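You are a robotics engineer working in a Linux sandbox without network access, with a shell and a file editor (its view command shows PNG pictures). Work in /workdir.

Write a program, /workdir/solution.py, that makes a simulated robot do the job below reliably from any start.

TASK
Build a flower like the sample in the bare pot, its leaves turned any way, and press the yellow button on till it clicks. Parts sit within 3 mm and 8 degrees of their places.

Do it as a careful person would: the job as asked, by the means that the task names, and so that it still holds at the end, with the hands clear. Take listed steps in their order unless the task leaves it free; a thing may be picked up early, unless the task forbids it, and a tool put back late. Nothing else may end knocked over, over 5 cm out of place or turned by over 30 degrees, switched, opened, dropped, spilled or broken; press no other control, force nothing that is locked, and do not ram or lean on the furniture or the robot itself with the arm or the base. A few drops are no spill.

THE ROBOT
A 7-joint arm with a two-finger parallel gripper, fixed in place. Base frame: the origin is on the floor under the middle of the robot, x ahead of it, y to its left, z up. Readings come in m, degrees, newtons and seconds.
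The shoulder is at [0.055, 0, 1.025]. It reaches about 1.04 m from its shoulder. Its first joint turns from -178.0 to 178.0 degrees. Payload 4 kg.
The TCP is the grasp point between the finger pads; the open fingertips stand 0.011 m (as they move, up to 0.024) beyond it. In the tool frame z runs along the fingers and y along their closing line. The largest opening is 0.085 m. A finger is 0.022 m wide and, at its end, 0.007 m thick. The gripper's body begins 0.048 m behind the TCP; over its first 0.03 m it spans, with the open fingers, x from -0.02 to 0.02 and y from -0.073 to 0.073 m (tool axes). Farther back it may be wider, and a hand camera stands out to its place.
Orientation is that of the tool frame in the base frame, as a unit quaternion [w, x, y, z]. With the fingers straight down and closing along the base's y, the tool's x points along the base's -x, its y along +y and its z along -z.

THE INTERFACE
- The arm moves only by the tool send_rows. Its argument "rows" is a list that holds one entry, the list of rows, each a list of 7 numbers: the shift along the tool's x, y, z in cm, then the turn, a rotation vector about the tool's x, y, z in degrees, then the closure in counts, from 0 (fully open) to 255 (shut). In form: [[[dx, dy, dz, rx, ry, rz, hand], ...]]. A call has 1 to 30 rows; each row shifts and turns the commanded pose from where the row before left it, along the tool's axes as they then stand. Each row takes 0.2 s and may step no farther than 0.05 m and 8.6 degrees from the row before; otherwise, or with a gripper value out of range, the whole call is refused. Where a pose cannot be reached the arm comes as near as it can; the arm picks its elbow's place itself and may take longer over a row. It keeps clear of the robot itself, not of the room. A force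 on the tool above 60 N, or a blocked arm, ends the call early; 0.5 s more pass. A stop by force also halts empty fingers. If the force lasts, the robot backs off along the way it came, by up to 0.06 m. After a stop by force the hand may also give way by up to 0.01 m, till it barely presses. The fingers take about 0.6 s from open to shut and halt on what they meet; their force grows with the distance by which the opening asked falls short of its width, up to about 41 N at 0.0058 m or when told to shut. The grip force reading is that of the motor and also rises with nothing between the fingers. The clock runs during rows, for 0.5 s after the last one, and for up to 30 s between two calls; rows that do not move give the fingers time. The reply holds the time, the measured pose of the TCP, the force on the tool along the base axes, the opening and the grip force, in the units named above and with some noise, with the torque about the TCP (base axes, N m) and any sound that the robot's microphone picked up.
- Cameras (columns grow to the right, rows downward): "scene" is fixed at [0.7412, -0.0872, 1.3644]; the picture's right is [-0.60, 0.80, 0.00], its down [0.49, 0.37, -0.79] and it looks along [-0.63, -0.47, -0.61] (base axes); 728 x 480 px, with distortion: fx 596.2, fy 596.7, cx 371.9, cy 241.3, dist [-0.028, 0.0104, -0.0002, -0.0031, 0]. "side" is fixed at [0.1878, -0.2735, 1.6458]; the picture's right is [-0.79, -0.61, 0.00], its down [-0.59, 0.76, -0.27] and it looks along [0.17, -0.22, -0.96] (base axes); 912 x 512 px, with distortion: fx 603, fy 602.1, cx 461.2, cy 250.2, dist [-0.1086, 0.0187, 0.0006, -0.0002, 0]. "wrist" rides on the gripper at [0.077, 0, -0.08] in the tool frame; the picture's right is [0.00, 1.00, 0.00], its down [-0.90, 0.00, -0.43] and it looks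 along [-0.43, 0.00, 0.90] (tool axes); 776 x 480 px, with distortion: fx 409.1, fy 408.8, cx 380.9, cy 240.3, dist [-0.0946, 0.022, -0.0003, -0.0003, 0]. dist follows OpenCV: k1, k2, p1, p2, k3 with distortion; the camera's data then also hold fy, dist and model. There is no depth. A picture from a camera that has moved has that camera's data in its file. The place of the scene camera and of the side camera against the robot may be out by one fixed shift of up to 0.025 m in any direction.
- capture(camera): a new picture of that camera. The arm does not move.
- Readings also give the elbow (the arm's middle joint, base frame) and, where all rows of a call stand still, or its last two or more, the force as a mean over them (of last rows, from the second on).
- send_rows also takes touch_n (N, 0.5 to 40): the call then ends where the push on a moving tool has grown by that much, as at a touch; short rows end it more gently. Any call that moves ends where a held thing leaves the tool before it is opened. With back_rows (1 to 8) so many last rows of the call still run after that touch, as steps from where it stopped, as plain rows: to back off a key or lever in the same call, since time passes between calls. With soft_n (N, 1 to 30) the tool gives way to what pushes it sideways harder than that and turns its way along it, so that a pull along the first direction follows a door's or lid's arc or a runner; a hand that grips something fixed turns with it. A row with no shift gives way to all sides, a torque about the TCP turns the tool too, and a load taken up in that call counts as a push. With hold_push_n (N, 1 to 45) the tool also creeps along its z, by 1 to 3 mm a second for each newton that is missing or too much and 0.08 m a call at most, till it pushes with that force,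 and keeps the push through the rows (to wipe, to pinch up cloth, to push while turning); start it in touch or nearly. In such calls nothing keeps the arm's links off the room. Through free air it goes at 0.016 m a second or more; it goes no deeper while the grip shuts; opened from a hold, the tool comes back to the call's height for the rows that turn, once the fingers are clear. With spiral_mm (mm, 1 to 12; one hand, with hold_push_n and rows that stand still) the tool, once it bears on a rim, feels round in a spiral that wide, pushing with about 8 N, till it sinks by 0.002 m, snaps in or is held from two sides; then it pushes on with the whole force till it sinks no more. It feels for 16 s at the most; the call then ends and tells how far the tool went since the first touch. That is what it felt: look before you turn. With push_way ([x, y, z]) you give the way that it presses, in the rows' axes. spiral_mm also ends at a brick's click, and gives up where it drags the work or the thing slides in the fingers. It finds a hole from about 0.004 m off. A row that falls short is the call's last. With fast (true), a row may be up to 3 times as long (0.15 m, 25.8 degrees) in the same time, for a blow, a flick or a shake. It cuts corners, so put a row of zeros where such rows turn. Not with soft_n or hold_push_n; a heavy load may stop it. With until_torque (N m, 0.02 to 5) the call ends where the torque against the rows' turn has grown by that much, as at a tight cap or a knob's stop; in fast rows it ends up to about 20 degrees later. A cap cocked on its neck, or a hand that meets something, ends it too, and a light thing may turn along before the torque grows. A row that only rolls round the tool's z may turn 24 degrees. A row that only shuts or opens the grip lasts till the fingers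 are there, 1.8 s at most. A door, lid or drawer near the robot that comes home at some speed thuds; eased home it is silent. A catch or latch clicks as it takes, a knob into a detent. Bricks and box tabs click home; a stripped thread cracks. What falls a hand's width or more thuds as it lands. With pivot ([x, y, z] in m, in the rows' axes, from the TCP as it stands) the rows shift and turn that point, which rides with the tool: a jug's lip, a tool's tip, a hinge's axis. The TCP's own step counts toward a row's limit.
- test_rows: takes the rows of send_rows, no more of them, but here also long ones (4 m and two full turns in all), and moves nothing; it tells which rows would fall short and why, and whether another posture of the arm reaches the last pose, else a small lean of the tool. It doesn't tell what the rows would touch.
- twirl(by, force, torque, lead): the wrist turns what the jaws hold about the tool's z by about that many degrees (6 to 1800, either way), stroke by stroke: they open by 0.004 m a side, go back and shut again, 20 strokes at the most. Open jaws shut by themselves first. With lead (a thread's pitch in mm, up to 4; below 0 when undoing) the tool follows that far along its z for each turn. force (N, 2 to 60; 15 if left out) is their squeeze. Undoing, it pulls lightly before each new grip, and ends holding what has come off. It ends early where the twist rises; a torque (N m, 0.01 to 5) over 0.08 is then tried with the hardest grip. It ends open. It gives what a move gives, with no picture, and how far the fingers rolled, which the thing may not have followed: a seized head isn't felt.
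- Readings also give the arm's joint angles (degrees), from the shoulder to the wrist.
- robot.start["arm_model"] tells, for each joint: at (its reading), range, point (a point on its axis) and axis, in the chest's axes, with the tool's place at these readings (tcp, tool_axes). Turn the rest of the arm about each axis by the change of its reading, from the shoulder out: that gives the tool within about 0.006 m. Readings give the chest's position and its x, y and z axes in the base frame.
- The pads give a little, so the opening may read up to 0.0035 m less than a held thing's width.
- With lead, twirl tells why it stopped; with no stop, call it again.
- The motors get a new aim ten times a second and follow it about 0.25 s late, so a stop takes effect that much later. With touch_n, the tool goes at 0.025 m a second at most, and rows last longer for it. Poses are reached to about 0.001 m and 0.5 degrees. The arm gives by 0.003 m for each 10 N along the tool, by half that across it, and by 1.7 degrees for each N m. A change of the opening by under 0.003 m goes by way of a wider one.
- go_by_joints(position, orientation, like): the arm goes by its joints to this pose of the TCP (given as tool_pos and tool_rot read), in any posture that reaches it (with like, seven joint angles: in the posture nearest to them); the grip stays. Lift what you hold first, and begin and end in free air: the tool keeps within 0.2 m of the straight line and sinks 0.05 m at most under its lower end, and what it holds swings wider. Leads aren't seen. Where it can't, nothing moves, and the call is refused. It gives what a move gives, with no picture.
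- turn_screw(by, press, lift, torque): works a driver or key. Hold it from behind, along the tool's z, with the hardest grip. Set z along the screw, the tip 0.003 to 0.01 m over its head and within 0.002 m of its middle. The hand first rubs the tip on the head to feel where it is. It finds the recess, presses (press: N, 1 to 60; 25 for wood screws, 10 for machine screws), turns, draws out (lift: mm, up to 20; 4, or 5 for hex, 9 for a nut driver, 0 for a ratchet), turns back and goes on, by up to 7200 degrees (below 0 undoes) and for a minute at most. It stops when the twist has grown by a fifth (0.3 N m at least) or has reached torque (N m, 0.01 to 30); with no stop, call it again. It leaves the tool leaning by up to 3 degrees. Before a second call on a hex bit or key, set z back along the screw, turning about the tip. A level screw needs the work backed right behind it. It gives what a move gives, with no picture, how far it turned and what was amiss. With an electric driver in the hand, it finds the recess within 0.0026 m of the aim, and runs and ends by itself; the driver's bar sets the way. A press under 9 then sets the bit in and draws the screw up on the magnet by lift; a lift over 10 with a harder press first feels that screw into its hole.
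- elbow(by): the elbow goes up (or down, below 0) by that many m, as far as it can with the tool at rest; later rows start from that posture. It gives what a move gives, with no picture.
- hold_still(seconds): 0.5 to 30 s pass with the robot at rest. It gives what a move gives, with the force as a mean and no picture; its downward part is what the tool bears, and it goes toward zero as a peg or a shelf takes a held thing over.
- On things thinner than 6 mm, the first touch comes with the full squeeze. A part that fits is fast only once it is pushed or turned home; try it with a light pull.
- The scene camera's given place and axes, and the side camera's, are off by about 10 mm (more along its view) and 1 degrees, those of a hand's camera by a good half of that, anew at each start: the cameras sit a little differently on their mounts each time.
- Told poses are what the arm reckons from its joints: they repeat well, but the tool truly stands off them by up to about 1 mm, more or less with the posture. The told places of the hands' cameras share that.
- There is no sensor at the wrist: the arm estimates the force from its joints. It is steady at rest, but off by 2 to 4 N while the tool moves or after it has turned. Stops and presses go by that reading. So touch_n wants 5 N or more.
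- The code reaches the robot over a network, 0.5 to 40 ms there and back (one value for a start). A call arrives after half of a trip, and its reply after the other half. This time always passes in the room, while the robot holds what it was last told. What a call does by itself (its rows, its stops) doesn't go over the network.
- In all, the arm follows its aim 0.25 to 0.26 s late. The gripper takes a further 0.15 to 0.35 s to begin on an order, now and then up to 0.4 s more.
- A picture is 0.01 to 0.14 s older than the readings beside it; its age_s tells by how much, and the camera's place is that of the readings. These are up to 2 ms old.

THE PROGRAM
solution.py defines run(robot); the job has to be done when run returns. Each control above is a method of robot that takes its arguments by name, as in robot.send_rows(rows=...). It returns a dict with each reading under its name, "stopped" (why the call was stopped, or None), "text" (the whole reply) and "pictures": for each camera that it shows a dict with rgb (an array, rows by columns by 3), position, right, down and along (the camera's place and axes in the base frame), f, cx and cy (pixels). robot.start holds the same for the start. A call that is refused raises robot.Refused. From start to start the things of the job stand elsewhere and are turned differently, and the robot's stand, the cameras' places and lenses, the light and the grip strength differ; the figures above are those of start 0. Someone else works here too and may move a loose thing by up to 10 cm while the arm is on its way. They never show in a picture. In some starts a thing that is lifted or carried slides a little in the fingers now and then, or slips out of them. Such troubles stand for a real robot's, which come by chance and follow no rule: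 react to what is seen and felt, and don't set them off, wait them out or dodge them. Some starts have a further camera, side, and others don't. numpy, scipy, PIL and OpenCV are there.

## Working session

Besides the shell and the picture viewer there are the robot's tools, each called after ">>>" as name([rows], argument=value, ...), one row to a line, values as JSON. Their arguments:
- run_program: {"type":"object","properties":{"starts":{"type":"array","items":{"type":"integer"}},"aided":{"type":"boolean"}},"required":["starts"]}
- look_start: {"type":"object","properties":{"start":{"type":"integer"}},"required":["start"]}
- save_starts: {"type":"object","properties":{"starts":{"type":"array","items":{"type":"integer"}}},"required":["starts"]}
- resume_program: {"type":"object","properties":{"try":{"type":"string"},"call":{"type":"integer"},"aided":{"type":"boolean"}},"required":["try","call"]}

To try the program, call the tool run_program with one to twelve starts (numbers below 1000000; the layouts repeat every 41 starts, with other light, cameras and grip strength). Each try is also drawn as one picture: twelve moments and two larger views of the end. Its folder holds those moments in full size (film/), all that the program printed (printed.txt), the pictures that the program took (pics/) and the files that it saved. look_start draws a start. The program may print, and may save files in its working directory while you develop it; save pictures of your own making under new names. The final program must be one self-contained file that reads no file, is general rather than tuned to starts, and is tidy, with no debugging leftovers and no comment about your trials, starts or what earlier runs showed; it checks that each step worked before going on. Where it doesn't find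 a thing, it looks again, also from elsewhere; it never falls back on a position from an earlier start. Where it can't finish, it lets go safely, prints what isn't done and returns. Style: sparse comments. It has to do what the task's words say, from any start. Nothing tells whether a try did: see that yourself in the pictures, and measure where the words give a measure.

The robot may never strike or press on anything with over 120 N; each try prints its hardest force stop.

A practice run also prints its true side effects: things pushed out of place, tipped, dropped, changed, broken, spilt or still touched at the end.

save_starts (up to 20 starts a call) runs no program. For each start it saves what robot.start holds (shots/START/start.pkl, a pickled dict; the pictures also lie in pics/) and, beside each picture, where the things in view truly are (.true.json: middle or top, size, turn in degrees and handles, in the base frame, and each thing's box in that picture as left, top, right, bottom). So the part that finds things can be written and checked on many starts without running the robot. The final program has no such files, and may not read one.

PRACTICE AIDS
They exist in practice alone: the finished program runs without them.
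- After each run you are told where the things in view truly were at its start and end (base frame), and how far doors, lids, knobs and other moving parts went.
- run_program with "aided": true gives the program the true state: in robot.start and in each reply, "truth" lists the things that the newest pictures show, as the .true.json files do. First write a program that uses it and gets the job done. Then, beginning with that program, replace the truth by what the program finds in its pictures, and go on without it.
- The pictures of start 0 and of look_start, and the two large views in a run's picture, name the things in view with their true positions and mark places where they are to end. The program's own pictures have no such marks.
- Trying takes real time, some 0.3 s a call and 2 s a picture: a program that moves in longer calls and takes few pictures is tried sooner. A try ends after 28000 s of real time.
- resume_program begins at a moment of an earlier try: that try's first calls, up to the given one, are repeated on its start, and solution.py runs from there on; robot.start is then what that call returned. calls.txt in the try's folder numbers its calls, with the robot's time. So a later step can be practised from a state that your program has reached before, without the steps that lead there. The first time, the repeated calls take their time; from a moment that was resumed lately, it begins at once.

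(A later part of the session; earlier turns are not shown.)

```bash
cd /workdir && cat dev/c_view.py dev/d_parts.py
```

```text
def ramp(x, low, high):
    return np.clip((x - low) / (high - low), 0, 1)


class View:
    """A picture with its camera; mount (a shift and a turn in the camera's axes) corrects the told place."""

    def __init__(self, picture, mount=np.zeros(6)):
        self.told = np.array(picture["position"]), np.array([picture[k] for k in ("right", "down", "along")])
        self.focus = np.array([picture["f"], picture.get("fy", picture["f"])])
        self.middle = np.array([picture["cx"], picture["cy"]])
        self.dist = np.array(picture.get("dist", np.zeros(5)), float)
        self.rgb = cv2.GaussianBlur(picture["rgb"].astype(np.float32), (0, 0), 0.7)
        self.size = np.array(self.rgb.shape[1::-1])
        self.free = np.ones(self.rgb.shape[:2], np.float32)
        r, g, b = cv2.split(np.log(self.rgb + 8))
        red, blue = r - g, b - g
        self.colour = {"red": red,
                       "green": ramp(-red, 0.0, 0.25) * ramp(-blue, 0.03, 0.15),
                       "pink": ramp(blue, -0.14, 0.0) * ramp(red, 0.05, 0.15),
                       "yellow": ramp(-blue - red, 0.25, 0.6) * ramp(red, -0.2, -0.05)}
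        self.remount(mount)

    def remount(self, mount):
        eye, axes = self.told
        self.eye = eye + mount[:3] @ axes
        self.axes = Rot.from_rotvec(mount[3:]).as_matrix().T @ axes

    def project(self, points):
        q = (points - self.eye) @ self.axes.T
        depth = np.maximum(q[..., 2], 1e-3)
        x, y = np.clip(q[..., 0] / depth, -1.6, 1.6), np.clip(q[..., 1] / depth, -1.6, 1.6)
        k1, k2, p1, p2, k3 = self.dist
        r2 = x * x + y * y
        scale = 1 + r2 * (k1 + r2 * (k2 + r2 * k3))
        return np.stack([x * scale + 2 * p1 * x * y + p2 * (r2 + 2 * x * x),
                         y * scale + 2 * p2 * x * y + p1 * (r2 + 2 * y * y)], -1) * self.focus + self.middle

    def on_plane(self, pixels, z):
        flat = ((np.asarray(pixels, float) - self.middle) / self.focus).reshape(-1, 1, 2)
        rays = np.c_[cv2.undistortPoints(flat, np.eye(3), self.dist)[:, 0], np.ones(len(flat))] @ self.axes
        points = self.eye + rays * (z - self.eye[2]) / np.minimum(rays[:, 2:], -1e-3)
        return points.reshape(np.shape(pixels)[:-1] + (3,))

    def within(self, pixels, margin=3):
        return np.all((pixels > margin) & (pixels < self.size - margin), -1)

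    def sample(self, image, pixels):
        flat = pixels.reshape(-1, 2)
        grid = np.resize(flat, (len(flat) // 1000 + 1, 1000, 2)).astype(np.float32)
        values = cv2.remap(image, grid, None, cv2.INTER_LINEAR, borderMode=cv2.BORDER_REPLICATE)
        return values.reshape((-1,) + image.shape[2:])[:len(flat)].reshape(pixels.shape[:-1] + image.shape[2:])

    def shows(self, points):
        pixels = self.project(points)
        return self.within(pixels) & (self.sample(self.free, pixels) > 0.5)

    def draw(self, image, pieces, value, corner=(0, 0), grow=0):
        """Fills the outlines of convex pieces."""
        for piece in pieces:
            hull = cv2.convexHull(np.round(16 * (self.project(piece) - corner)).astype(np.int32))
            cv2.fillConvexPoly(image, hull, value, shift=4)
            if grow:
                cv2.polylines(image, [hull], True, value, 2 * grow, shift=4)

    def normals(self, points, tangents):
        along = unit(self.project(points + 1e-4 * tangents) - self.project(points) + 1e-9)
        return along[..., ::-1] * [1, -1]

    def contrast(self, pixels, normals, reach=1.3):
        """From 0 to 1: how clearly an edge runs through each pixel, across its normal."""
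        a, b = (self.sample(self.rgb, pixels + side * reach * normals) for side in (1, -1))
        step = np.linalg.norm(a - b, axis=-1) / ((a + b).mean(-1) / 2 + 25)
        return step / (step + 0.18) * self.within(pixels)

    def snap(self, pixels, normals, reach):
        """The nearest clear edge along each normal, and its weight."""
        offsets = np.arange(-reach - 1.5, reach + 1.6, 0.5)
        profile = self.sample(self.rgb, pixels[:, None] + offsets[:, None] * normals[:, None])
        step = np.linalg.norm(profile[:, 4:] - profile[:, :-4], axis=-1) / (profile.mean((1, 2))[:, None] + 25)
        left, peak, right = step[:, :-2], step[:, 1:-1], step[:, 2:]
        offsets = offsets[3:-3]
        merit = np.where((peak >= left) & (peak > right), peak / (peak + 0.18), 0)
        merit = merit * np.exp(-0.5 * (offsets / reach) ** 2)
        k = np.arange(len(pixels)), merit.argmax(1)
        found = merit[k] > 0
        shift = offsets[k[1]] + 0.25 * found * (right[k] - left[k]) / np.maximum(2 * peak[k] - left[k] - right[k], 1e-6)
        weight = ramp(peak[k], 0.03, 0.18) * found * self.within(pixels, reach + 3)
        return pixels + shift[:, None] * normals, weight


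def settle_edges(views, edges_of, u, reaches=(4, 3, 2, 1.5)):
    """Fits u (in units of its prior spread) so that edges_of(u), one array a view, lie on the pictures' edges."""
    def pixels(u):
        return np.vstack([view.project(edges[:, :3]) for view, edges in zip(views, edges_of(u))])

    for reach in reaches:
        normals, targets, weights = [], [], []
        for view, edges in zip(views, edges_of(u)):
            normals.append(view.normals(edges[:, :3], edges[:, 3:6]))
            target, weight = view.snap(view.project(edges[:, :3]), normals[-1], reach)
            targets.append(target)
            weights.append(weight)
        normals, targets, weights = np.vstack(normals), np.vstack(targets), np.concatenate(weights)
        here = pixels(u)
        miss = ((targets - here) * normals).sum(1)
        slope = np.stack([((pixels(u + 0.01 * e) - here) * normals).sum(1) / 0.01 for e in np.eye(len(u))], 1)
        change = np.zeros(len(u))
        for _ in range(5):
            w = 0.5 * weights / (1 + ((miss - slope @ change) / (0.35 * reach)) ** 2)
            change = np.linalg.solve(slope.T * w @ slope + np.eye(len(u)), slope.T * w @ miss - u)
        u = u + change
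    return u, weights * (np.abs(miss - slope @ change) < 1.0)


def circle(radius, z, n=40):
    turn = np.arange(n) * 2 * np.pi / n
    return np.c_[radius * np.cos(turn), radius * np.sin(turn), np.full(n, z)]


def circle_edge(radius, z, n=40):
    """Points of a circle, each with its tangent."""
    return np.c_[circle(radius, z, n), np.cross(UP, circle(1.0, 0.0, n))]


def turned(profile):
    return np.vstack([circle(radius, z) for radius, z in profile])


class Shape:
    """Convex pieces round the part's middle, from a turned profile and flat blades given in mm."""

    def __init__(self, colour, height, profile, bore=0.0, blades=0, blade=(), peg=()):
        self.colour, self.height, self.bore, self.blades = colour, height / 1000, bore / 1000, blades
        self.radius = max(r for r, z in profile) / 1000
        self.span = max([self.radius] + [x / 1000 for x, y in blade])
        flat = np.array([(x, side * y, z) for x, y in blade for side in (1, -1) for z in (1.4, 3.2)])
        pieces = [turned(profile)] + [Rot.from_euler("z", 360 * k / blades, True).apply(flat) for k in range(blades)]
        self.pieces = [piece / 1000 - self.height / 2 * UP for piece in pieces]
        self.peg = [turned(peg) / 1000 - self.height / 2 * UP] if peg else []


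SHAPES = {
    "stem": Shape("green", 130, [(3.4, 0), (4.9, 3.8), (4.9, 119.8), (3.2, 121.6)],
                  peg=[(3, 121.6), (3.2, 127.8), (2, 129.6)]),
    "bead": Shape("green", 26, [(10, 0), (10.7, 0.7), (10.7, 25), (9.8, 25.9)], bore=5.4),
    "leaves": Shape("green", 13, [(10.7, 0), (10.7, 11.3), (9.6, 12.7)], bore=5.4, blades=2,
                    blade=[(9, 4.2), (14, 8.2), (18, 11), (22, 12.6), (26, 13), (30, 12.3), (34, 10.5), (38, 7.3),
                           (42, 3.4), (44.4, 0)]),
    "petals": Shape("pink", 13, [(13.7, 0), (13.7, 11.3), (12.3, 12.8)], bore=5.4, blades=6,
                    blade=[(12, 4.2), (18, 8.3), (23, 10.4), (28, 11.3), (32, 10.9), (36, 9.3), (38.9, 6.3),
                           (40.3, 2.3), (40.7, 0)]),
    "button": Shape("yellow", 18, [(12.4, 0), (12.9, 0.4), (12.9, 8), (12.4, 10.6), (11, 13.3), (8.5, 15.5),
                                   (5, 17.2), (1, 18)]),
}


@dataclass(eq=False)
class Part:
    kind: str
    p: np.ndarray
    R: Rot
    sunk: float = 0.0
    score: float = 0.0

    @property
    def shape(self):
        return SHAPES[self.kind]

    @property
    def axis(self):
        return self.R.apply(UP)

    @property
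    def foot(self):
        return self.p - self.axis * self.shape.height / 2

    @property
    def top(self):
        return np.vstack(self.pieces(peg=True))[:, 2].max()

    @property
    def lying(self):
        return abs(self.axis[2]) < 0.5

    @property
    def yaw(self):
        x, y, _ = self.axis if self.lying else self.R.apply([1, 0, 0])
        return np.degrees(np.arctan2(y, x))

    def pieces(self, peg=False):
        lowest = [-1, -1, self.sunk - self.shape.height / 2]
        pieces = self.shape.pieces + (self.shape.peg if peg else [])
        return [self.p + self.R.apply(np.maximum(piece, lowest)) for piece in pieces]

    def moved(self, move):
        return replace(self, p=self.p + move[:3], R=Rot.from_rotvec(move[3:]) * self.R)

    def seen_from(self, p, R):
        return replace(self, p=R.inv().apply(self.p - p), R=R.inv() * self.R)

    def carried_to(self, p, R):
        return replace(self, p=p + R.apply(self.p), R=R * self.R)

    def columns(self):
        return [(*piece[:, :2].mean(0), np.linalg.norm(piece[:, :2] - piece[:, :2].mean(0), axis=1).max(), piece[:, 2].max())
                for piece in self.pieces(peg=True)]

    def edges(self, view):
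        """Rows of point, tangent and paint (1, or -1 for bare wood) on the outline and the end face in view."""
        pieces, shape, found = self.pieces(peg=True), self.shape, []
        hulls = [cv2.convexHull(view.project(piece).astype(np.float32), returnPoints=False)[:, 0] for piece in pieces]
        outlines = [view.project(piece[hull]).astype(np.float32) for piece, hull in zip(pieces, hulls)]
        facing = np.sign((view.eye - self.p) @ self.axis)
        foremost = 0 if facing > 0 and shape.blades else len(pieces) - 1 if facing > 0 and shape.peg else None
        for k, (piece, hull) in enumerate(zip(pieces, hulls)):
            corners = piece[np.r_[hull, hull[0]]]
            run = np.r_[0, np.cumsum(np.linalg.norm(np.diff(view.project(corners), axis=0), axis=1) + 1e-6)]
            stations = np.linspace(0, run[-1], max(int(run[-1] / 4), 32), endpoint=False)
            points = np.stack([np.interp(stations, run, corners[:, i]) for i in range(3)], 1)
            tangents = unit(np.roll(points, -1, 0) - np.roll(points, 1, 0))
            bare = (k == foremost) & ((points - self.foot) @ self.axis > 0.004)
            bare |= [all(cv2.pointPolygonTest(other, tuple(pixel), True) < -1 for j, other in enumerate(outlines) if j != k)
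                     for pixel in view.project(points).tolist()]
            found.append(np.c_[points, tangents, np.full(len(points), 1 if k < len(shape.pieces) else -1)][bare])
        circles = [(shape.bore + 0.0002, shape.height / 2 - 0.0008), (shape.radius - 0.0003, shape.height / 2 - 0.0003)]
        for radius, z in circles[:2 * bool(shape.bore)]:
            edge = circle_edge(radius, facing * z)
            edge = np.c_[self.p + self.R.apply(edge[:, :3]), self.R.apply(edge[:, 3:]), np.ones(len(edge))]
            found.append(edge[[cv2.pointPolygonTest(outlines[0], tuple(pixel), True) > 2.5
                               for pixel in view.project(edge[:, :3]).tolist()]])
        found = np.vstack(found)
        return found[view.shows(found[:, :3])]


def finger_pieces(gap):
    """The fingers and their links as convex pieces, in the tool's axes."""
    g, tip = gap / 2, TIP - 0.013 * (gap / FULL_GAP) ** 2
    knuckle = 0.036 + 0.3 * g
    spans = [[(0.011, g, g + 0.008, tip), (0.011, g, g + 0.008, tip - 0.038)],
             [(0.011, g + 0.006, g + 0.014, tip - 0.006), (0.014, g + 0.003, g + 0.02, tip - 0.042)],
             [(0.016, g + 0.003, g + 0.021, tip - 0.04), (0.018, 0.006, knuckle, -0.07)],
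             [(0.014, g + 0.012, g + 0.026, tip - 0.043), (0.014, g + 0.02, g + 0.04, -0.055)]]
    return [np.array([(sx * x, side * y, z) for x, y0, y1, z in span for y in (y0, y1) for sx in (1, -1)])
            for span in spans for side in (1, -1)]
```

```bash
cd /workdir && cat dev/e_find.py
```

```text
SOIL, RIM, RIM_INSIDE = 0.056, 0.0465, 0.0415
BLOCK_TOP, BLOCK_RADIUS, STEM_IN_BLOCK, STEM_IN_POT = 0.028, 0.049, 0.02, 0.03
STEEP = np.cos(np.radians(55))


def patch(image, corner, size):
    shift = np.float32([[1, 0, -corner[0]], [0, 1, -corner[1]]])
    return cv2.warpAffine(image, shift, tuple(int(n) for n in size), flags=cv2.INTER_NEAREST)


def match(view, part, reach, needed=0.9):
    """Slides the part over its level, to where its colour fills its outline and is missing round it."""
    pixels = view.project(np.vstack(part.pieces()))
    band = int(0.004 * view.focus[0] / np.linalg.norm(part.p - view.eye)) + 2
    corner = np.floor(pixels.min(0)) - band
    size = np.ceil(pixels.max(0)) + band + 1 - corner
    inside = np.zeros(size[::-1].astype(int), np.float32)
    view.draw(inside, part.pieces(), 1, corner)
    halo = cv2.dilate(inside, cv2.getStructuringElement(cv2.MORPH_ELLIPSE, (2 * band + 1,) * 2))
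    halo -= cv2.dilate(inside, cv2.getStructuringElement(cv2.MORPH_CROSS, (3, 3)))
    if part.shape.bore:
        end = np.sign((view.eye - part.p) @ part.axis) * part.shape.height / 2
        view.draw(inside, [part.p + part.R.apply(circle(part.shape.bore, end))], 0, corner)
    free = patch(view.free, corner - reach, size + 2 * reach)
    colour = patch(view.colour[part.shape.colour], corner - reach, size + 2 * reach) * free
    seen = [cv2.matchTemplate(free, zone, cv2.TM_CCORR) for zone in (inside, halo)]
    filled = [cv2.matchTemplate(colour, zone, cv2.TM_CCORR) / (n + 1) for zone, n in zip((inside, halo), seen)]
    share = np.minimum(seen[0] / (inside.sum() + 1), seen[1] / (halo.sum() + 1))
    _, score, _, place = cv2.minMaxLoc((filled[0] - filled[1]) * ramp(share, needed - 0.15, needed))
    return replace(part, p=view.on_plane(view.project(part.p) + place - reach, part.p[2]), score=score)


def resting(kind, table, tumbled=False):
    """The ways in which a part may rest on the table, as (height of its middle, turn, length hidden)."""
    shape = SHAPES[kind]
    yaws = range(0, 360 // shape.blades, 12) if shape.blades else [0]
    if kind == "stem":
        ways = [(table + BLOCK_TOP - STEM_IN_BLOCK + shape.height / 2, Rot.identity(), STEM_IN_BLOCK)]
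    else:
        ways = [(table + shape.height / 2, Rot.from_euler("z", yaw, True), 0.0) for yaw in yaws]
    if tumbled and kind in ("stem", "bead"):
        yaws = range(0, 180, 4 if kind == "stem" else 20)
        ways += [(table + shape.radius, Rot.from_euler("ZY", [yaw, 90], True), 0.0) for yaw in yaws]
    return ways


def find_parts(view, table, kinds, tumbled=()):
    """The parts that rest in clear view; each is then marked as not free."""
    found = []
    for colour in {SHAPES[kind].colour for kind in kinds}:
        _, labels, stats, _ = cv2.connectedComponentsWithStats((view.colour[colour] * view.free > 0.5).astype(np.uint8))
        for label in 1 + np.flatnonzero(stats[1:, 4] > 80):
            blob = np.argwhere(labels == label)[:, ::-1]
            while len(blob) > 80:
                part = explain(view, blob, table, [kind for kind in kinds if SHAPES[kind].colour == colour], tumbled)
                if part is None:
                    break
                found.append(part)
                view.draw(view.free, part.pieces(peg=True), 0, grow=1)
                left = view.free[blob[:, 1], blob[:, 0]] > 0.5
                blob = blob[left & ~left.all()]
    return found


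def explain(view, blob, table, kinds, tumbled):
    """The part that best accounts for a blob of its colour."""
    middle = (blob.min(0) + blob.max(0)) / 2
    ray = view.on_plane(middle, table) - view.eye
    area = len(blob) * (np.linalg.norm(ray) / view.focus[0]) ** 2
    if unit(ray)[2] > -STEEP or not 2e-4 < area < 0.012:
        return None
    reach = int(np.ptp(blob, axis=0).max() / 2) + 4
    best, most = None, 0.0
    for kind in kinds:
        needed = 0.65 if SHAPES[kind].blades else 0.9
        tries = [match(view, Part(kind, view.on_plane(middle, z), R, sunk), reach, needed)
                 for z, R, sunk in resting(kind, table, kind in tumbled)]
        tries = [match(view, part, 4, needed) for part in sorted(tries, key=lambda part: -part.score)[:3]]
        for rough in [part for part in tries if part.score > 0.52]:
            part, cover = fit_resting(view, rough), np.zeros_like(view.free)
            view.draw(cover, part.pieces(), 1)
            merit = rough.score + part.score + cover[blob[:, 1], blob[:, 0]].mean()
            if part.score > 0.68 and merit > most:
                best, most = part, merit
    return best


def find_rims(view, table):
    """The middles of the soil in clay pots, with how clearly their rims show, the clearest first."""
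    pitch, half = 0.0015, 300
    steps = pitch * np.arange(-half, half + 1)
    origin = view.on_plane(view.middle, table + SOIL + 0.002)
    points = origin + np.stack([*np.meshgrid(steps, steps), np.zeros((len(steps),) * 2)], -1)
    pixels = view.project(points)
    red = np.clip(view.sample(view.colour["red"], pixels), 0.1, 0.65)
    red = (red - cv2.GaussianBlur(red, (0, 0), 3)) * view.shows(points)
    r = np.hypot(*np.meshgrid(steps[half - 32:half + 33], steps[half - 32:half + 33]))
    ring = (np.abs(r - (RIM + RIM_INSIDE) / 2) < 0.0018).astype(np.float32)
    score = cv2.filter2D(np.clip(red / 0.06, -1, 1).astype(np.float32), -1, ring / ring.sum())
    rims = []
    for _ in range(3):
        _, best, _, (x, y) = cv2.minMaxLoc(score)
        cv2.circle(score, (x, y), int(1.8 * RIM / pitch), 0, -1)
        rims.append((points[y, x] - 0.002 * UP, best))
    return rims


def shifted(edges, centre, moves):
    """The edges' points after each of the moves (a shift, and a turn about the centre)."""
    turns = Rot.from_rotvec(moves[:, 3:]).as_matrix()
    return centre + moves[:, None, :3] + (edges[:, :3] - centre) @ turns.transpose(0, 2, 1)


def evidence(view, part, moves=np.zeros((1, 6))):
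    """For each move of the part, how well the picture shows its edges with its colour inside."""
    edges = part.edges(view)
    if len(edges) < 12:
        return np.zeros(len(moves))
    edges = edges[::len(edges) // 120 + 1]
    pixels = view.project(shifted(edges, part.p, moves))
    normals = view.normals(edges[:, :3], edges[:, 3:6])
    outer, inner = (edges[:, 6] * (view.sample(view.colour[part.shape.colour], pixels + side * normals) - 0.5)
                    for side in (2.0, -2.0))
    return (view.contrast(pixels, normals, 1.6) * (0.7 + 0.6 * inner) + 0.4 * (inner - outer)).mean(1)


def grid(*ranges):
    """All sums of multiples of some moves, each given as (move, how many to either side)."""
    counts = np.meshgrid(*[np.arange(-n, n + 1) for move, n in ranges])
    return sum(count.reshape(-1, 1) * move for count, (move, n) in zip(counts, ranges))


def shift(v):
    return np.r_[v, 0, 0, 0]


def turn(axis, degrees, lever=np.zeros(3)):
    """A small turn about a point that lies lever away from the part's middle."""
    rotvec = np.radians(degrees) * np.asarray(axis, float)
    return np.r_[np.cross(lever, rotvec), rotvec]


def best_move(view, part, moves):
    return part.moved(moves[evidence(view, part, moves).argmax()])


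def refine(view, part, spreads, start=None, reaches=(3, 2, 1.5)):
    """Fits the part to the picture's edges, from start on; spreads are the moves it is likely to be off by."""
    start, spreads = start or part, np.array(spreads)
    edges = start.edges(view)
    if len(edges) < 12:
        return replace(part, score=0.0)
    first = np.linalg.lstsq(spreads.T, np.r_[start.p - part.p, (start.R * part.R.inv()).as_rotvec()], rcond=None)[0]
    swell = 0.0002 * unit(np.cross(edges[:, 3:6], edges[:, :3] - view.eye))

    def edges_of(u):
        return [np.c_[shifted(edges, start.p, (u[None, 1:] - first) @ spreads)[0] + u[0] * swell, edges[:, 3:6]]]

    u, _ = settle_edges([view], edges_of, np.r_[0, first], reaches)
    part = start.moved((u[1:] - first) @ spreads)
    return replace(part, score=float(evidence(view, part)[0]))


def fit_resting(view, part):
    x = 0.002 * unit((part.p - view.eye) * [1, 1, 0] + [1e-6, 0, 0])
    y = np.cross(UP, x)
    spins = [(turn(UP, 2), 4)] if part.shape.blades or part.lying else []
    for _ in range(2 if part.sunk else 1):
        part = best_move(view, part, grid((shift(x / 3), 24 if part.sunk else 4), (shift(y / 3), 4), *spins))
    return refine(view, part, [shift(x), shift(y), turn(UP, 4), shift(0.0003 * UP)])


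def fit_held(view, part, tcp, R):
    """The part as it lies between the pads, and whether it has slid or swivelled on their faces."""
    x, y, z = R.as_matrix().T
    grip = tcp + TIP * z - part.p
    ray = unit(tcp + TIP * z - view.eye)
    stiff = [shift(0.0006 * y), turn(x, 0.3, grip), turn(part.axis, 8)]
    tilt = 3.0 if part.shape.bore else 1.5
    slid = part
    for step in (1.0, 0.4):
        sideways = shift(0.0008 * step * np.cross(y, ray))
        slid = best_move(view, slid, grid((sideways, 12), (shift(0.003 * step * ray), 1), (turn(y, tilt * step / 2, grip), 6)))
        slid = best_move(view, slid, grid((turn(slid.axis, 3 * step), 6), (shift(0.0004 * step * y), 2)))
    for _ in range(2):
        slid = refine(view, part, [shift(0.002 * x), shift(0.002 * z), turn(y, tilt, grip)] + stiff, slid)
    still = refine(view, part, [shift(0.0008 * x), shift(0.0004 * z), turn(y, 0.4, grip)] + stiff, slid, (2, 1.5))
    drift = still.p - part.p
    swivel = np.degrees(np.cross(part.axis, slid.axis) @ y)
    if np.hypot(drift @ x, drift @ z) > 0.0018 or abs(swivel) > 2.5 or slid.score > still.score + 0.12:
        return slid, True
    return still, False


def pot_edges(soil, bare, off=(0, 0, 0, 0)):
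    """The two edges of the rim and the hole, whose sizes may be off a little."""
    circles = [(RIM + off[0], 0.002 + off[2], 48), (RIM_INSIDE + off[1], 0.002 + off[2], 48),
               (0.0052 + off[3], -0.0015, 32)]
    return np.vstack([circle_edge(*c) for c in circles[:2 + bare]]) + np.r_[soil, 0, 0, 0]


def fit_pot(view, soil, bare, depth=0.0002):
    """The middle of the soil, and the share of the rim in view that is found there (nan if it is hidden)."""
    edges = pot_edges(soil, bare)
    painted = cv2.dilate(view.colour["green"] + view.colour["pink"], np.ones((7, 7)))
    edges = edges[view.shows(edges[:, :3]) & (view.sample(painted, view.project(edges[:, :3])) < 0.6)]
    if len(edges) < 30:
        return soil, np.nan
    ray = unit(soil - view.eye)
    shifts = grid((0.4 * depth * ray, 6 * (depth > 0.001)), *[(0.001 * axis, 4) for axis in np.eye(3)[:2]])
    contrast = view.contrast(view.project(edges[:, :3] + shifts[:, None]), view.normals(edges[:, :3], edges[:, 3:6]), 2)
    spread = np.array([0.004, 0.004, depth])
    u, weights = settle_edges([view], lambda u: [edges + np.r_[u * spread, 0, 0, 0]],
                              shifts[contrast.mean(1).argmax()] / spread, (5, 4, 3, 2, 1.5))
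    return soil + u * spread, float(weights.mean())


def fit_planted(view, soil, covered):
    """The stem in the pot, which has a little play; parts cover so much of it above the soil."""
    shape = SHAPES["stem"]
    stem = Part("stem", soil + (shape.height / 2 - STEM_IN_POT) * UP, Rot.identity(), STEM_IN_POT + covered)
    leans = [turn(axis, 0.3, soil - stem.p) for axis in np.eye(3)[:2]]
    start = best_move(view, stem, grid(*[(lean, 6) for lean in leans]))
    return refine(view, stem, [2.5 * lean for lean in leans] + [shift(0.0003 * UP)], start)


def calibrate(views, soils):
    """The camera's mount and the pot's place from views of the bare pot, and how badly the views disagree."""
    sights = [view.axes @ (soil - view.eye) for view, soil in zip(views, soils)]

    def misfit(x):
        rows = [x[:3] / 0.006, x[3:6] / 0.01, x[9:] / 0.02]
        for view, sight in zip(views, sights):
            view.remount(x[:6])
            error = view.axes @ (x[6:9] - view.eye) - sight * (1 + x[9])
            depth = error @ unit(sight)
            rows += [(error - depth * unit(sight)) / 0.0002, [depth / 0.0006]]
        return np.concatenate(rows)

    rough = least_squares(misfit, np.r_[np.zeros(6), np.mean(soils, 0), 0], x_scale=0.001)
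    spread = np.r_[[0.006] * 3, [0.01] * 3, [0.005] * 3, 0.001, 0.001, 0.002, 0.0005, [0.0002] * 3 * len(views)]

    def edges_of(u):
        x = u * spread
        for view in views:
            view.remount(rough.x[:6] + x[:6])
        return [pot_edges(rough.x[6:9] + x[6:9] + jitter, True, x[9:13]) for jitter in x[13:].reshape(-1, 3)]

    u, _ = settle_edges(views, edges_of, np.zeros(len(spread)), (3, 2, 1.5, 1.5))
    x = rough.x[:9] + (u * spread)[:9]
    return x[:6], x[6:], float(np.sqrt(np.mean(rough.fun[7:] ** 2)))
```

```bash
cd /workdir && cat dev/f_bench.py
```

```text
STACK = ["stem", "bead", "leaves", "bead", "leaves", "petals", "button"]
SEATS = [-STEM_IN_POT] + [sum(SHAPES[kind].height for kind in STACK[1:n]) for n in range(1, len(STACK) + 1)]
STEM_TOP = SHAPES["stem"].height - STEM_IN_POT
PETALS = STACK.index("petals")
USUAL_TABLE = 0.76


def flower_columns(soil, count):
    """Columns round a pot with the first count parts in it."""
    tops = [(RIM + 0.001, 0.002), (0.006, STEM_TOP)]
    tops += [(SHAPES[kind].span + 0.001, SEATS[n + 1]) for n, kind in enumerate(STACK) if n]
    return [(soil[0], soil[1], radius, soil[2] + top) for radius, top in tops[:count + 1]]


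def flower_pieces(soil, count):
    feet = [-SOIL, 0] + SEATS[1:]
    return [turned([(radius, soil[2] + foot), (radius, top)]) + [x, y, 0]
            for (x, y, radius, top), foot in zip(flower_columns(soil, count), feet)]


def shade(view, colour, points):
    """The mean of a colour over those of the points that are in view; nan if most are not."""
    shown = view.shows(points)
    return view.sample(view.colour[colour], view.project(points[shown])).mean() if shown.mean() > 0.4 else np.nan


def is_bare(view, soil):
    plants = max(shade(view, colour, soil + circle(r, 0)) for colour in ("green", "pink") for r in (0.008, 0.025))
    hole, earth = (np.median(view.sample(view.rgb, view.project(soil + circle(r, 0)))[:, 0]) for r in (0.002, 0.015))
    return plants < 0.2 and hole < 0.7 * earth


def is_missing(view, part):
    body = part.p + part.R.apply(np.vstack([circle(0.7 * part.shape.radius, z * part.shape.height) for z in (-0.2, 0.2)]))
    return shade(view, part.shape.colour, body) < 0.25


class Bench:
    """What is known of the things on the table, kept up to date from the hand's camera."""

    def __init__(self, robot, arm):
        self.robot, self.arm = robot, arm
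        self.mount, self.table = np.zeros(6), USUAL_TABLE
        self.pot = self.sample = self.block = None
        self.loose, self.tumbled, self.built = [], set(), 0
        self.held, self.grasped, self.slid = None, None, False

    def columns(self, without=None):
        found = [column for part in self.loose if part is not without for column in part.columns()]
        if self.sample is not None:
            found += flower_columns(self.sample, len(STACK))
        if self.block is not None:
            found.append((self.block[0], self.block[1], BLOCK_RADIUS, self.table + BLOCK_TOP))
        return found

    def look(self):
        arm = self.arm
        view = View(self.robot.capture(camera="wrist")["pictures"]["wrist"], self.mount)
        # A held part shows right up to the pads, but the stem is too dark there to judge its width.
        gap = arm.gap + (0 if self.held is None else -0.002 if self.held.kind == "stem" else 0.004)
        view.draw(view.free, [arm.p + arm.R.apply(piece) for piece in finger_pieces(gap)], 0)
        if self.held:
            self.check_hold(view)
        return view

    def check_hold(self, view):
        """Measures the held part and hides it in the view."""
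        arm = self.arm
        part, self.slid = fit_held(view, self.grasped.carried_to(arm.p, arm.R), arm.p, arm.R)
        if part.score < 0.45:
            raise Trouble(f"the {part.kind} sits badly in the fingers")
        self.held = part.seen_from(arm.p, arm.R)
        if self.slid:
            self.grasped = self.held
        view.draw(view.free, part.pieces(peg=True), 0, grow=3)

    def track_pots(self, view):
        """Follows both pots by their rims or their petals; returns whether the one to fill is in view."""
        free = view.free.copy()
        crowns = find_parts(view, self.table + SOIL + SEATS[PETALS], ["petals"])
        view.free = free
        soils = [at_height(crown.p, self.table + SOIL) for crown in crowns]
        for soil, score in find_rims(view, self.table):
            if score > 0.4 and all(apart(soil, other) > 0.02 for other in soils):
                soil, share = fit_pot(view, soil, False)
                if share > 0.55:
                    soils.append(soil)
        for soil in soils:
            if apart(soil, self.pot) < 0.003:
                continue
            petals = shade(view, "pink", soil + circle(0.022, SEATS[PETALS] + 0.003))
            button = shade(view, "yellow", soil + circle(0.009, SEATS[-1] - 0.008))
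            known = self.sample is not None and apart(soil, self.sample) < 0.03
            if apart(soil, self.pot) < 0.02:
                self.pot = soil
            elif known or petals > 0.5 and (self.built <= PETALS or button > 0.3):
                self.sample = soil
            elif apart(soil, self.pot) < 0.13 and (petals < 0.3 or button < 0.1):
                self.pot = soil
            elif self.sample is None and not is_bare(view, soil):
                self.sample = soil
        return any(apart(soil, self.pot) < 0.003 for soil in soils)

    def take_stock(self, view, keep=None):
        """Updates the pots and the loose parts but the one to keep; returns whether the pot is in view."""
        pot_seen, free = self.track_pots(view), view.free.copy()
        for soil, count in ((self.pot, self.built), (self.sample, len(STACK))):
            if soil is not None:
                view.draw(view.free, flower_pieces(soil, count), 0, grow=3)
                self.loose = [part for part in self.loose if part is keep or apart(part.p, soil) > 0.04]
        if keep:
            view.draw(view.free, keep.pieces(peg=True), 0, grow=2)
        stay = [part for part in self.loose if part is keep or not is_missing(view, part)]
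        found = find_parts(view, self.table, set(STACK[self.built:]), self.tumbled)
        self.loose = found + [part for part in stay if all(apart(part.p, new.p) > 0.015 for new in found)]
        for part in found:
            if part.sunk:
                self.block = part.p
        view.free = free
        return pot_seen

    def confirm(self, part):
        """A close look at a loose part; returns it as it really lies, or None if it is not there."""
        view = self.look()
        reach = int(0.02 * view.focus[0] / np.linalg.norm(part.p - view.eye))
        seen = match(view, match(view, part, reach, 0.5), 4, 0.5)
        seen = fit_resting(view, seen) if seen.score > 0.45 else None
        if seen and seen.score < 0.55:
            seen = None
        self.loose = [other for other in self.loose if other is not part] + ([seen] if seen else [])
        self.take_stock(view, seen)
        return seen

    def find_mouth(self, view):
        """The hole, or the planted stem's tip, and the way up from it; None if the pot is not where it was."""
        soil, share = fit_pot(view, self.pot, not self.built)
        if share > 0.6 and self.built <= PETALS:
            self.pot = soil
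        if not self.built:
            return (soil, UP) if share > 0.6 else None
        stem = fit_planted(view, self.pot, SEATS[self.built])
        return (stem.p + stem.axis * stem.shape.height / 2, stem.axis) if stem.score > 0.58 else None

    def score_next(self, view):
        """How clearly the view shows the next part in its place on the flower."""
        soil, share = fit_pot(view, self.pot, False)
        soil = soil if share > 0.6 else self.pot
        if not self.built:
            return fit_planted(view, soil, 0).score
        shape = SHAPES[STACK[self.built]]
        part = Part(STACK[self.built], soil + (SEATS[self.built] + shape.height / 2) * UP, Rot.identity())
        if shape.blades:
            turns = [part.moved(turn(UP, yaw)) for yaw in range(0, 360 // shape.blades, 5)]
            part = max(turns, key=lambda part: evidence(view, part, grid(*[(shift(0.001 * e), 2) for e in np.eye(3)[:2]])).max())
        return fit_resting(view, part).score
```

```bash
cd /workdir && cat dev/g_build.py
```

```text
OPENING = 0.04
SIGHT = np.array([-0.35, 0.0, 0.937])
# Ways to look at a spot: the hand's twist, and its lean outward and to the left (degrees).
STANCES = [(0, 0, 0), (110, 0, 22), (110, 0, -22), (0, 25, 0), (-110, 0, 22), (-110, 0, -22)]
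# For each kind: how high above its foot the fingertips end, and the hand's favoured pitch.
GRIPS = {"stem": (0.085, 10), "bead": (0.008, 26), "leaves": (0.0015, 20), "petals": (0.0035, 20), "button": (0.0015, 20)}
OUTLINE = hand_outline(OPENING)


def grasp_pose(part, yaw, pitch, table):
    """The pose that takes the part; leaves and lying parts are taken across their length."""
    if part.lying or part.kind == "leaves":
        yaw += wrap(2 * (part.yaw - yaw)) / 2
    inset = min(0.006, 0.0004 * abs(pitch))
    spot = part.foot + GRIPS[part.kind][0] * UP
    if part.lying:
        spot = at_height(part.p + heading(yaw) * (0.025 if part.kind == "stem" else 0.003), table + 0.001)
    spot = spot + (HALF_PAD - inset) * np.sin(np.radians(abs(pitch))) * UP
    R = orient(yaw, pitch)
    return spot - R.apply([-np.sign(pitch) * inset, 0, TIP]), R


def gripped(part, p, R):
    """The part in the tool's axes once the pads have centred it; a bead is the same either way up."""
    held = part.seen_from(p, R)
    axis = unit(held.axis * [1, 0, 1])
    R = Rot.from_rotvec(np.cross(held.axis, axis)) * held.R
    if part.lying and part.kind == "bead" and axis[0] < 0:
        R = R * Rot.from_euler("x", 180, True)
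    return replace(held, p=held.p * [1, 0, 1], R=R, sunk=0.0)


def upright_pitch(held):
    return np.degrees(np.arctan2(held.axis[0], -held.axis[2]))


def hand_at(held, foot, yaw):
    """The pose that holds the part upright with its foot at that point."""
    R = orient(yaw, upright_pitch(held))
    return foot - R.apply(held.foot), R


def lowest_foot(held):
    """How low above the soil a threaded part can be taken before the stem meets the palm."""
    pitch = np.radians(upright_pitch(held))
    depth = held.foot[2] + PALM
    if held.foot[0] + depth * np.tan(pitch) > 0.027:
        return -np.inf
    return STEM_TOP + 0.004 + 0.005 * abs(np.tan(pitch)) - depth / np.cos(pitch)


class Builder:
    def __init__(self, robot):
        self.robot, self.arm = robot, Arm(robot)
        self.bench = Bench(robot, self.arm)
        self.source = self.lost_at = None
        self.offered, self.doubts = False, []

    def safe_height(self, R, held=None):
        """The tool's height at which the hand and what it holds pass over a whole flower."""
        held = held or self.bench.held
        points = np.vstack([OUTLINE] + (held.pieces() if held else []))
        return self.bench.table + SOIL + SEATS[-1] + 0.02 - R.apply(points)[:, 2].min()

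    def move(self, p, R=None, **options):
        arm, bench = self.arm, self.bench
        arrived = arm.go(p, R, **options)
        if bench.held and (arm.gap < 2 * bench.held.shape.radius - 0.005 or "left the tool" in arm.reply["text"]):
            kind, bench.held, self.lost_at = bench.held.kind, None, arm.p
            bench.tumbled.add(kind)
            arm.note(self.robot.hold_still(seconds=2))
            raise Trouble(f"the {kind} slipped out of the fingers")
        if not arrived and "touch" not in options:
            raise Trouble("the arm met something")
        return arrived

    def rise(self, height=0.0):
        height = max(height, self.safe_height(self.arm.goal_R))
        if self.arm.aim_p[2] < height - 0.004:
            self.move(at_height(self.arm.aim_p, height))

    def travel(self, p, R):
        """Up, across above everything, and down."""
        height = max(self.safe_height(R), self.safe_height(self.arm.goal_R))
        self.rise(height)
        if p[2] < height - 0.004:
            self.move(at_height(p, height), R)
        self.move(p, R, rest=1)

    def lower(self, p, R, step=0.005, touches=(8, 8)):
        """Goes down by feel and returns how far short it stays; the second go gets past a light catch."""
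        for touch in touches:
            if self.move(p, R, step=step, touch=touch) or self.arm.p[2] - p[2] < 0.004:
                break
        return self.arm.p[2] - p[2]

    def let_go(self):
        self.bench.held = None
        self.arm.resync()
        self.arm.grip(OPENING)
        self.move(self.arm.p + 0.012 * UP, step=0.01)
        self.rise()

    def ease(self, p, R, columns, held=None):
        """How much room a low pose and the way up from it leave, less a little for the arm's strain."""
        effort = max(strain(p, R), strain(at_height(p, self.safe_height(R, held)), R))
        if effort >= 1:
            return -1.0
        room = clearance(p + R.apply(OUTLINE), columns)
        return room if room < 0.001 else min(room, 0.02) * (1 - 2 * max(effort - 0.7, 0))

    def view_from(self, spot, distance, twist=0, out=25, left=0):
        """A view of the spot in the nearest stance that the arm can take, or None."""
        b = bearing(spot)
        for more in sorted(range(-40, 45, 5), key=abs):
            lean = (out + more) * heading(b) + left * heading(b + 90)
            R = Rot.from_rotvec(np.cross(lean, UP), degrees=True) * orient(b + twist)
            for stretch in (1, 1.08, 1.16, 1.28):
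                p = spot - R.apply(stretch * distance * SIGHT + EYE)
                if strain(p, R) < 1 and p[2] > self.safe_height(R):
                    self.travel(p, R)
                    return self.bench.look()
        return None

    def views_round(self, anchor, rings=(0, 0.22, 0.44), twists=(0, 110, -110)):
        """Views of the table ever farther round the anchor, then again from other sides."""
        for twist in twists:
            for ring in rings:
                for angle in np.linspace(0, 360, int(ring / 0.04) + 1, endpoint=False):
                    spot = at_height(anchor + ring * heading(bearing(anchor) + 90 + angle), self.bench.table)
                    lean = 25 * heading(twist) + 60 * ring * heading(90 + angle + bearing(anchor) - bearing(spot))
                    view = self.view_from(spot, 0.4, twist, *lean[:2]) if 0.22 < apart(spot, SHOULDER) < 1.0 else None
                    if view:
                        yield view

    def bare_pot_in(self, view):
        for soil, score in find_rims(view, self.bench.table):
            if score > 0.4:
                soil, share = fit_pot(view, soil, True, depth=0.01)
                if share > 0.6 and is_bare(view, soil):
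                    return soil
        return None

    def views_for_pot(self):
        """Views of where the fixed cameras show a rim, then of the table in front of the arm."""
        pictures = self.robot.start["pictures"]
        rims = [rim for name in pictures for rim in find_rims(View(pictures[name]), self.bench.table)]
        for soil, score in sorted(rims, key=lambda rim: -rim[1]):
            view = self.view_from(soil, 0.34) if score > 0.4 and apart(soil, SHOULDER) < 0.95 else None
            if view:
                yield view
        yield from self.views_round(SHOULDER + 0.55 * heading(bearing(self.robot.start["tool_pos"])))

    def calibrate_on_pot(self):
        """Finds the bare pot, and from several views of it how the camera really sits on the hand."""
        bench = self.bench
        for _ in range(4):
            pot = next((soil for soil in map(self.bare_pot_in, self.views_for_pot()) if soil is not None), None)
            if pot is None:
                break
            views, soils = [], []
            for stance in STANCES:
                view = self.view_from(pot, 0.25, *stance)
                soil = self.bare_pot_in(view) if view else None
                if soil is not None:
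                    if apart(soil, pot) > 0.025:
                        pot, views, soils = at_height(soil, pot[2]), [], []
                    views.append(view)
                    soils.append(soil)
            if len(views) >= 5:
                mount, pot, misfit = calibrate(views, soils)
                if misfit < 1.8:
                    bench.mount, bench.pot, bench.table = mount, pot, pot[2] - SOIL
                    for view in views:
                        view.remount(mount)
                        bench.take_stock(view)
                    return
        raise Trouble("the bare pot was not found")

    def middle(self):
        return np.mean([self.bench.pot] + [part.p for part in self.bench.loose], 0)

    def survey(self):
        bench = self.bench
        for view in self.views_round(self.middle(), (0, 0.22), (0,)):
            bench.take_stock(view)
            kinds = [part.kind for part in bench.loose]
            if bench.sample is not None and all(kinds.count(kind) >= STACK.count(kind) for kind in STACK):
                return

    def candidates(self, kind):
        return [part for part in self.bench.loose
                if part.kind == kind and sum(apart(part.p, doubt) < 0.02 for doubt in self.doubts) < 2]

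    def search(self, kind):
        views = self.views_round(self.middle() if self.lost_at is None else self.lost_at)
        while not self.candidates(kind):
            view = next(views, None)
            if view is None:
                raise Lost(f"no {kind} was found")
            self.bench.take_stock(view)
        return self.candidates(kind)

    def seat(self, held):
        """The height above the soil to which the held part's foot is taken."""
        return max(SEATS[self.bench.built], lowest_foot(held) if held.shape.bore else -np.inf)

    def plan_setting(self, held, foot):
        """The ease and the yaw of the best way to hold the part upright there."""
        columns = self.bench.columns()
        columns += flower_columns(self.bench.pot, 0 if apart(foot, self.bench.pot) < 0.01 else self.bench.built)
        return max((self.ease(*hand_at(held, foot, yaw), columns, held) - 1e-6 * abs(twist), yaw)
                   for twist in range(-140, 141, 10) for yaw in [bearing(foot) + twist])

    def plan_grasp(self, part, favoured):
        """The merit, yaw and pitch of the best grasp from which the part can also be put on."""
        bench = self.bench
        columns = bench.columns(part) + flower_columns(bench.pot, bench.built)
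        yaws = bearing(part.p) + np.arange(-140, 141, 10)
        if part.lying or part.kind == "leaves":
            yaws = [part.yaw] if part.kind == "stem" else [part.yaw, part.yaw + 180]
        plans = []
        for pitch in (-38, -32, -26) if part.lying else (0, 10, 20, 26, 32, 38):
            poses = {yaw: grasp_pose(part, yaw, pitch, bench.table) for yaw in yaws}
            taking, yaw = max((self.ease(p, R, columns, gripped(part, p, R)) - 1e-6 * abs(wrap(yaw - bearing(p))), yaw)
                              for yaw, (p, R) in poses.items())
            held = gripped(part, *poses[yaw])
            setting, _ = self.plan_setting(held, bench.pot + self.seat(held) * UP)
            if min(taking, setting) > 0:
                plans.append((taking + setting - 0.0002 * abs(pitch - favoured), yaw, pitch))
        return max(plans, default=(-1.0, 0.0, 0.0))

    def line_up(self, kind, favoured):
        """Brings the open hand close above a part of that kind, and returns the part and the grasp."""
        bench = self.bench
        for _ in range(8):
            (merit, yaw, pitch), part = max(((self.plan_grasp(part, favoured), part) for part in self.search(kind)),
                                            key=lambda plan: plan[0][0] + 0.02 * plan[1].score)
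            if merit < 0:
                raise Trouble(f"the {kind} lies where the hand cannot take it")
            p, R = grasp_pose(part, yaw, pitch, bench.table)
            self.arm.set_gap(OPENING)
            for go, height in ((self.travel, self.safe_height(R)), (self.move, part.top + 0.045)):
                go(at_height(p, height), R, **({} if go == self.travel else {"rest": 1}))
                planned, part = part, bench.confirm(part)
                if part is None:
                    self.doubts.append(planned.p)
                    break
                p, R = grasp_pose(part, yaw, pitch, bench.table)
                columns = bench.columns(part) + flower_columns(bench.pot, bench.built)
                if apart(part.p, planned.p) > 0.006 or self.ease(p, R, columns) <= 0:
                    break
            else:
                return part, p, R
        raise Trouble(f"the {kind} could not be made out")

    def pick(self, kind, favoured):
        arm, bench = self.arm, self.bench
        part, p, R = self.line_up(kind, favoured)
        if self.lower(p, R, 0.015) > 0.004:
            raise Trouble(f"the fingers met something beside the {kind}")
        arm.grip(0)
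        if abs(arm.gap - 2 * part.shape.radius) > 0.003:
            raise Trouble(f"the fingers did not close on the {kind}")
        bench.loose.remove(part)
        bench.held = bench.grasped = gripped(part, arm.p, arm.R)
        self.source, self.lost_at = part, None
        self.move(p + 0.03 * UP, step=0.01)
        self.rise()

    def put_back(self):
        """Sets the held part down where it was taken, or on free table between there and the other things."""
        bench, held = self.bench, self.bench.held
        feet = [at_height(self.source.p + share * (other - self.source.p), bench.table)
                for share in (0, 0.25, 0.5) for other in [bench.pot] + [part.p for part in bench.loose]]
        columns = bench.columns() + flower_columns(bench.pot, bench.built)
        feet.sort(key=lambda foot: -min(clearance(foot[None] + 0.001 * UP, columns), held.shape.span + 0.01))
        if held.kind == "stem" and bench.block is not None:
            feet = [at_height(bench.block, bench.table + BLOCK_TOP - STEM_IN_BLOCK)]
        plans = ((self.plan_setting(held, foot), foot) for foot in feet)
        (_, yaw), foot = next((plan for plan in plans if plan[0][0] > 0), ((0, bearing(feet[0])), feet[0]))
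        p, R = hand_at(held, foot, yaw)
        self.travel(p + 0.035 * UP, R)
        self.lower(p - 0.002 * UP, R)
        self.lost_at = foot
        self.let_go()

    def mouth(self):
        return self.bench.pot + (STEM_TOP if self.bench.built else 0) * UP

    def clear_sight(self, view, yaw):
        """A pose beside the mouth from which the fingers and the held part do not hide it."""
        bench, mouth = self.bench, self.mouth()
        depths = (0, 0.008, min(0.04, STEM_TOP - SEATS[bench.built])) if bench.built else (0,)
        points = np.vstack([mouth + circle(0.008, -depth, 12) for depth in depths])
        options = []
        for r in (0.025, 0.035, 0.045, 0.06, 0.075):
            for angle in range(0, 360, 30):
                p, R = hand_at(bench.held, mouth + r * heading(yaw + angle) + 0.013 * UP, yaw)
                slant = np.degrees(np.arccos(unit(p + R.apply(EYE) - mouth)[2]))
                shown = view.shows(self.arm.p + (self.arm.R * R.inv()).apply(points - p)).mean()
                if strain(p, R) < 1 and clearance(p + R.apply(OUTLINE), bench.columns()) > 0.005:
                    options.append((shown - r - 0.01 * max(14 - slant, 0), p, R))
        if not options:
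            raise Trouble("there is no room beside the pot")
        return max(options, key=lambda option: option[0])[1:]

    def aim(self):
        """Brings the held part beside the pot; returns the yaw, the mouth and the way up from it."""
        bench = self.bench
        for _ in range(6):
            pot = bench.pot
            ease, yaw = self.plan_setting(bench.held, pot + self.seat(bench.held) * UP)
            if ease <= 0:
                raise Trouble("the pot cannot be reached with this grip")
            p, R = hand_at(bench.held, self.mouth() - 0.04 * heading(yaw), yaw)
            self.travel(at_height(p, self.safe_height(R)), R)
            view = bench.look()
            bench.take_stock(view)
            if apart(bench.pot, pot) > 0.006:
                continue
            self.move(*self.clear_sight(view, yaw), rest=1)
            found = bench.find_mouth(bench.look())
            if found:
                return (yaw, *found)
            next((view for view in self.views_round(bench.pot, (0, 0.1)) if bench.take_stock(view)), None)
        raise Trouble("the pot could not be made out")

    def hover(self, foot, yaw):
        """Holds the part's foot at that point, and looks that it has not slid meanwhile."""
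        for _ in range(4):
            p, R = hand_at(self.bench.held, foot, yaw)
            self.move(p, R, step=0.025, rest=1)
            self.arm.resync()
            self.move(p, R, rest=1)
            held = self.bench.held
            self.bench.look()
            if not self.bench.slid:
                return held
        raise Trouble(f"the {held.kind} keeps sliding in the fingers")

    def put_on(self):
        """Threads the held part on, or plants the stem; returns once it has been felt to go home."""
        arm, bench = self.arm, self.bench
        for nudge in ([0, 0], [0, 0], [1.5, 0], [-1.5, 0], [0, 1.5], [0, -1.5]):
            yaw, mouth, up = self.aim()
            mouth = mouth + (nudge[0] * heading(yaw) + nudge[1] * heading(yaw + 90)) / 1000
            held = self.hover(mouth + 0.005 * UP, yaw)
            p, R = hand_at(held, mouth - up * (mouth[2] - bench.pot[2] - self.seat(held) + 0.002), yaw)
            above, self.offered, arm.heard = arm.goal_p, True, ""
            short = self.lower(p, R)
            if held.kind == "button" and short < 0.007:
                self.press(p - 0.008 * UP, R)
            if short < 0.007:
                return self.let_go()
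            self.move(above + 0.008 * UP, step=0.01)
            self.offered = False
        raise Trouble(f"the {held.kind} would not go on")

    def clicked(self):
        return "snap" in self.arm.heard or "click" in self.arm.heard

    def press(self, p, R):
        for touch in (10, 20):
            if not self.clicked():
                self.move(p, R, step=0.003, touch=touch)

    def press_with_fingertips(self):
        arm, bench = self.arm, self.bench
        button = Part("button", np.array([0, 0, TIP + SHAPES["button"].height / 2]), Rot.from_euler("x", 180, True))
        foot = bench.pot + SEATS[-2] * UP
        p, R = hand_at(button, foot, self.plan_setting(button, foot)[1])
        arm.set_gap(0)
        self.travel(p + 0.015 * UP, R)
        self.press(p - 0.01 * UP, R)
        self.move(p + 0.02 * UP, step=0.01)
        self.rise()

    def is_on(self, felt):
        """Whether the next part sits on the flower; in doubt, what was felt counts unless a spare one lies about."""
        bench, kind, best = self.bench, STACK[self.bench.built], 0.0
        for stance in [None] * felt + STANCES[:3]:
            view = self.view_from(bench.pot + 0.04 * UP, 0.24, *stance) if stance else bench.look()
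            if view:
                bench.take_stock(view)
                best = max(best, bench.score_next(view))
                if best > (0.7 if kind == "leaves" else 0.62):
                    return True
        return felt and len(self.candidates(kind)) < STACK[bench.built:].count(kind)

    def recover(self):
        """Leaves the hand empty, open and up."""
        for _ in range(3):
            try:
                self.arm.resync()
                return self.put_back() if self.bench.held else self.let_go()
            except Trouble as trouble:
                print(f"While clearing the hand: {trouble}.")
        self.bench.held = None
        self.arm.grip(OPENING)

    def add_next(self):
        kind = STACK[self.bench.built]
        for change in (0, 0, -10, 10, -20, 0, 10, -10):
            self.offered = felt = False
            try:
                self.pick(kind, GRIPS[kind][1] + change)
                self.put_on()
                felt = True
            except Lost:
                raise
            except Trouble as trouble:
                print(f"Trying again: {trouble}.")
                self.recover()
            if self.offered and self.is_on(felt):
                self.bench.built += 1
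                return
        raise Trouble(f"the {kind} could not be put on")

    def build(self):
        self.arm.note(self.robot.elbow(by=0.25))
        self.arm.resync()
        self.calibrate_on_pot()
        self.survey()
        while self.bench.built < len(STACK):
            self.add_next()
        if not self.clicked():
            self.press_with_fingertips()
        self.rise(self.bench.table + 0.27)


def run(robot):
    builder = Builder(robot)
    try:
        builder.build()
    except (Trouble, robot.Refused) as trouble:
        builder.recover()
        print(f"Stopped: {trouble}. Not put on: {', '.join(STACK[builder.bench.built:]) or 'nothing'}.")
    else:
        print("The flower is built" + (" and the button clicked." if builder.clicked() else ", but no click was heard."))
```

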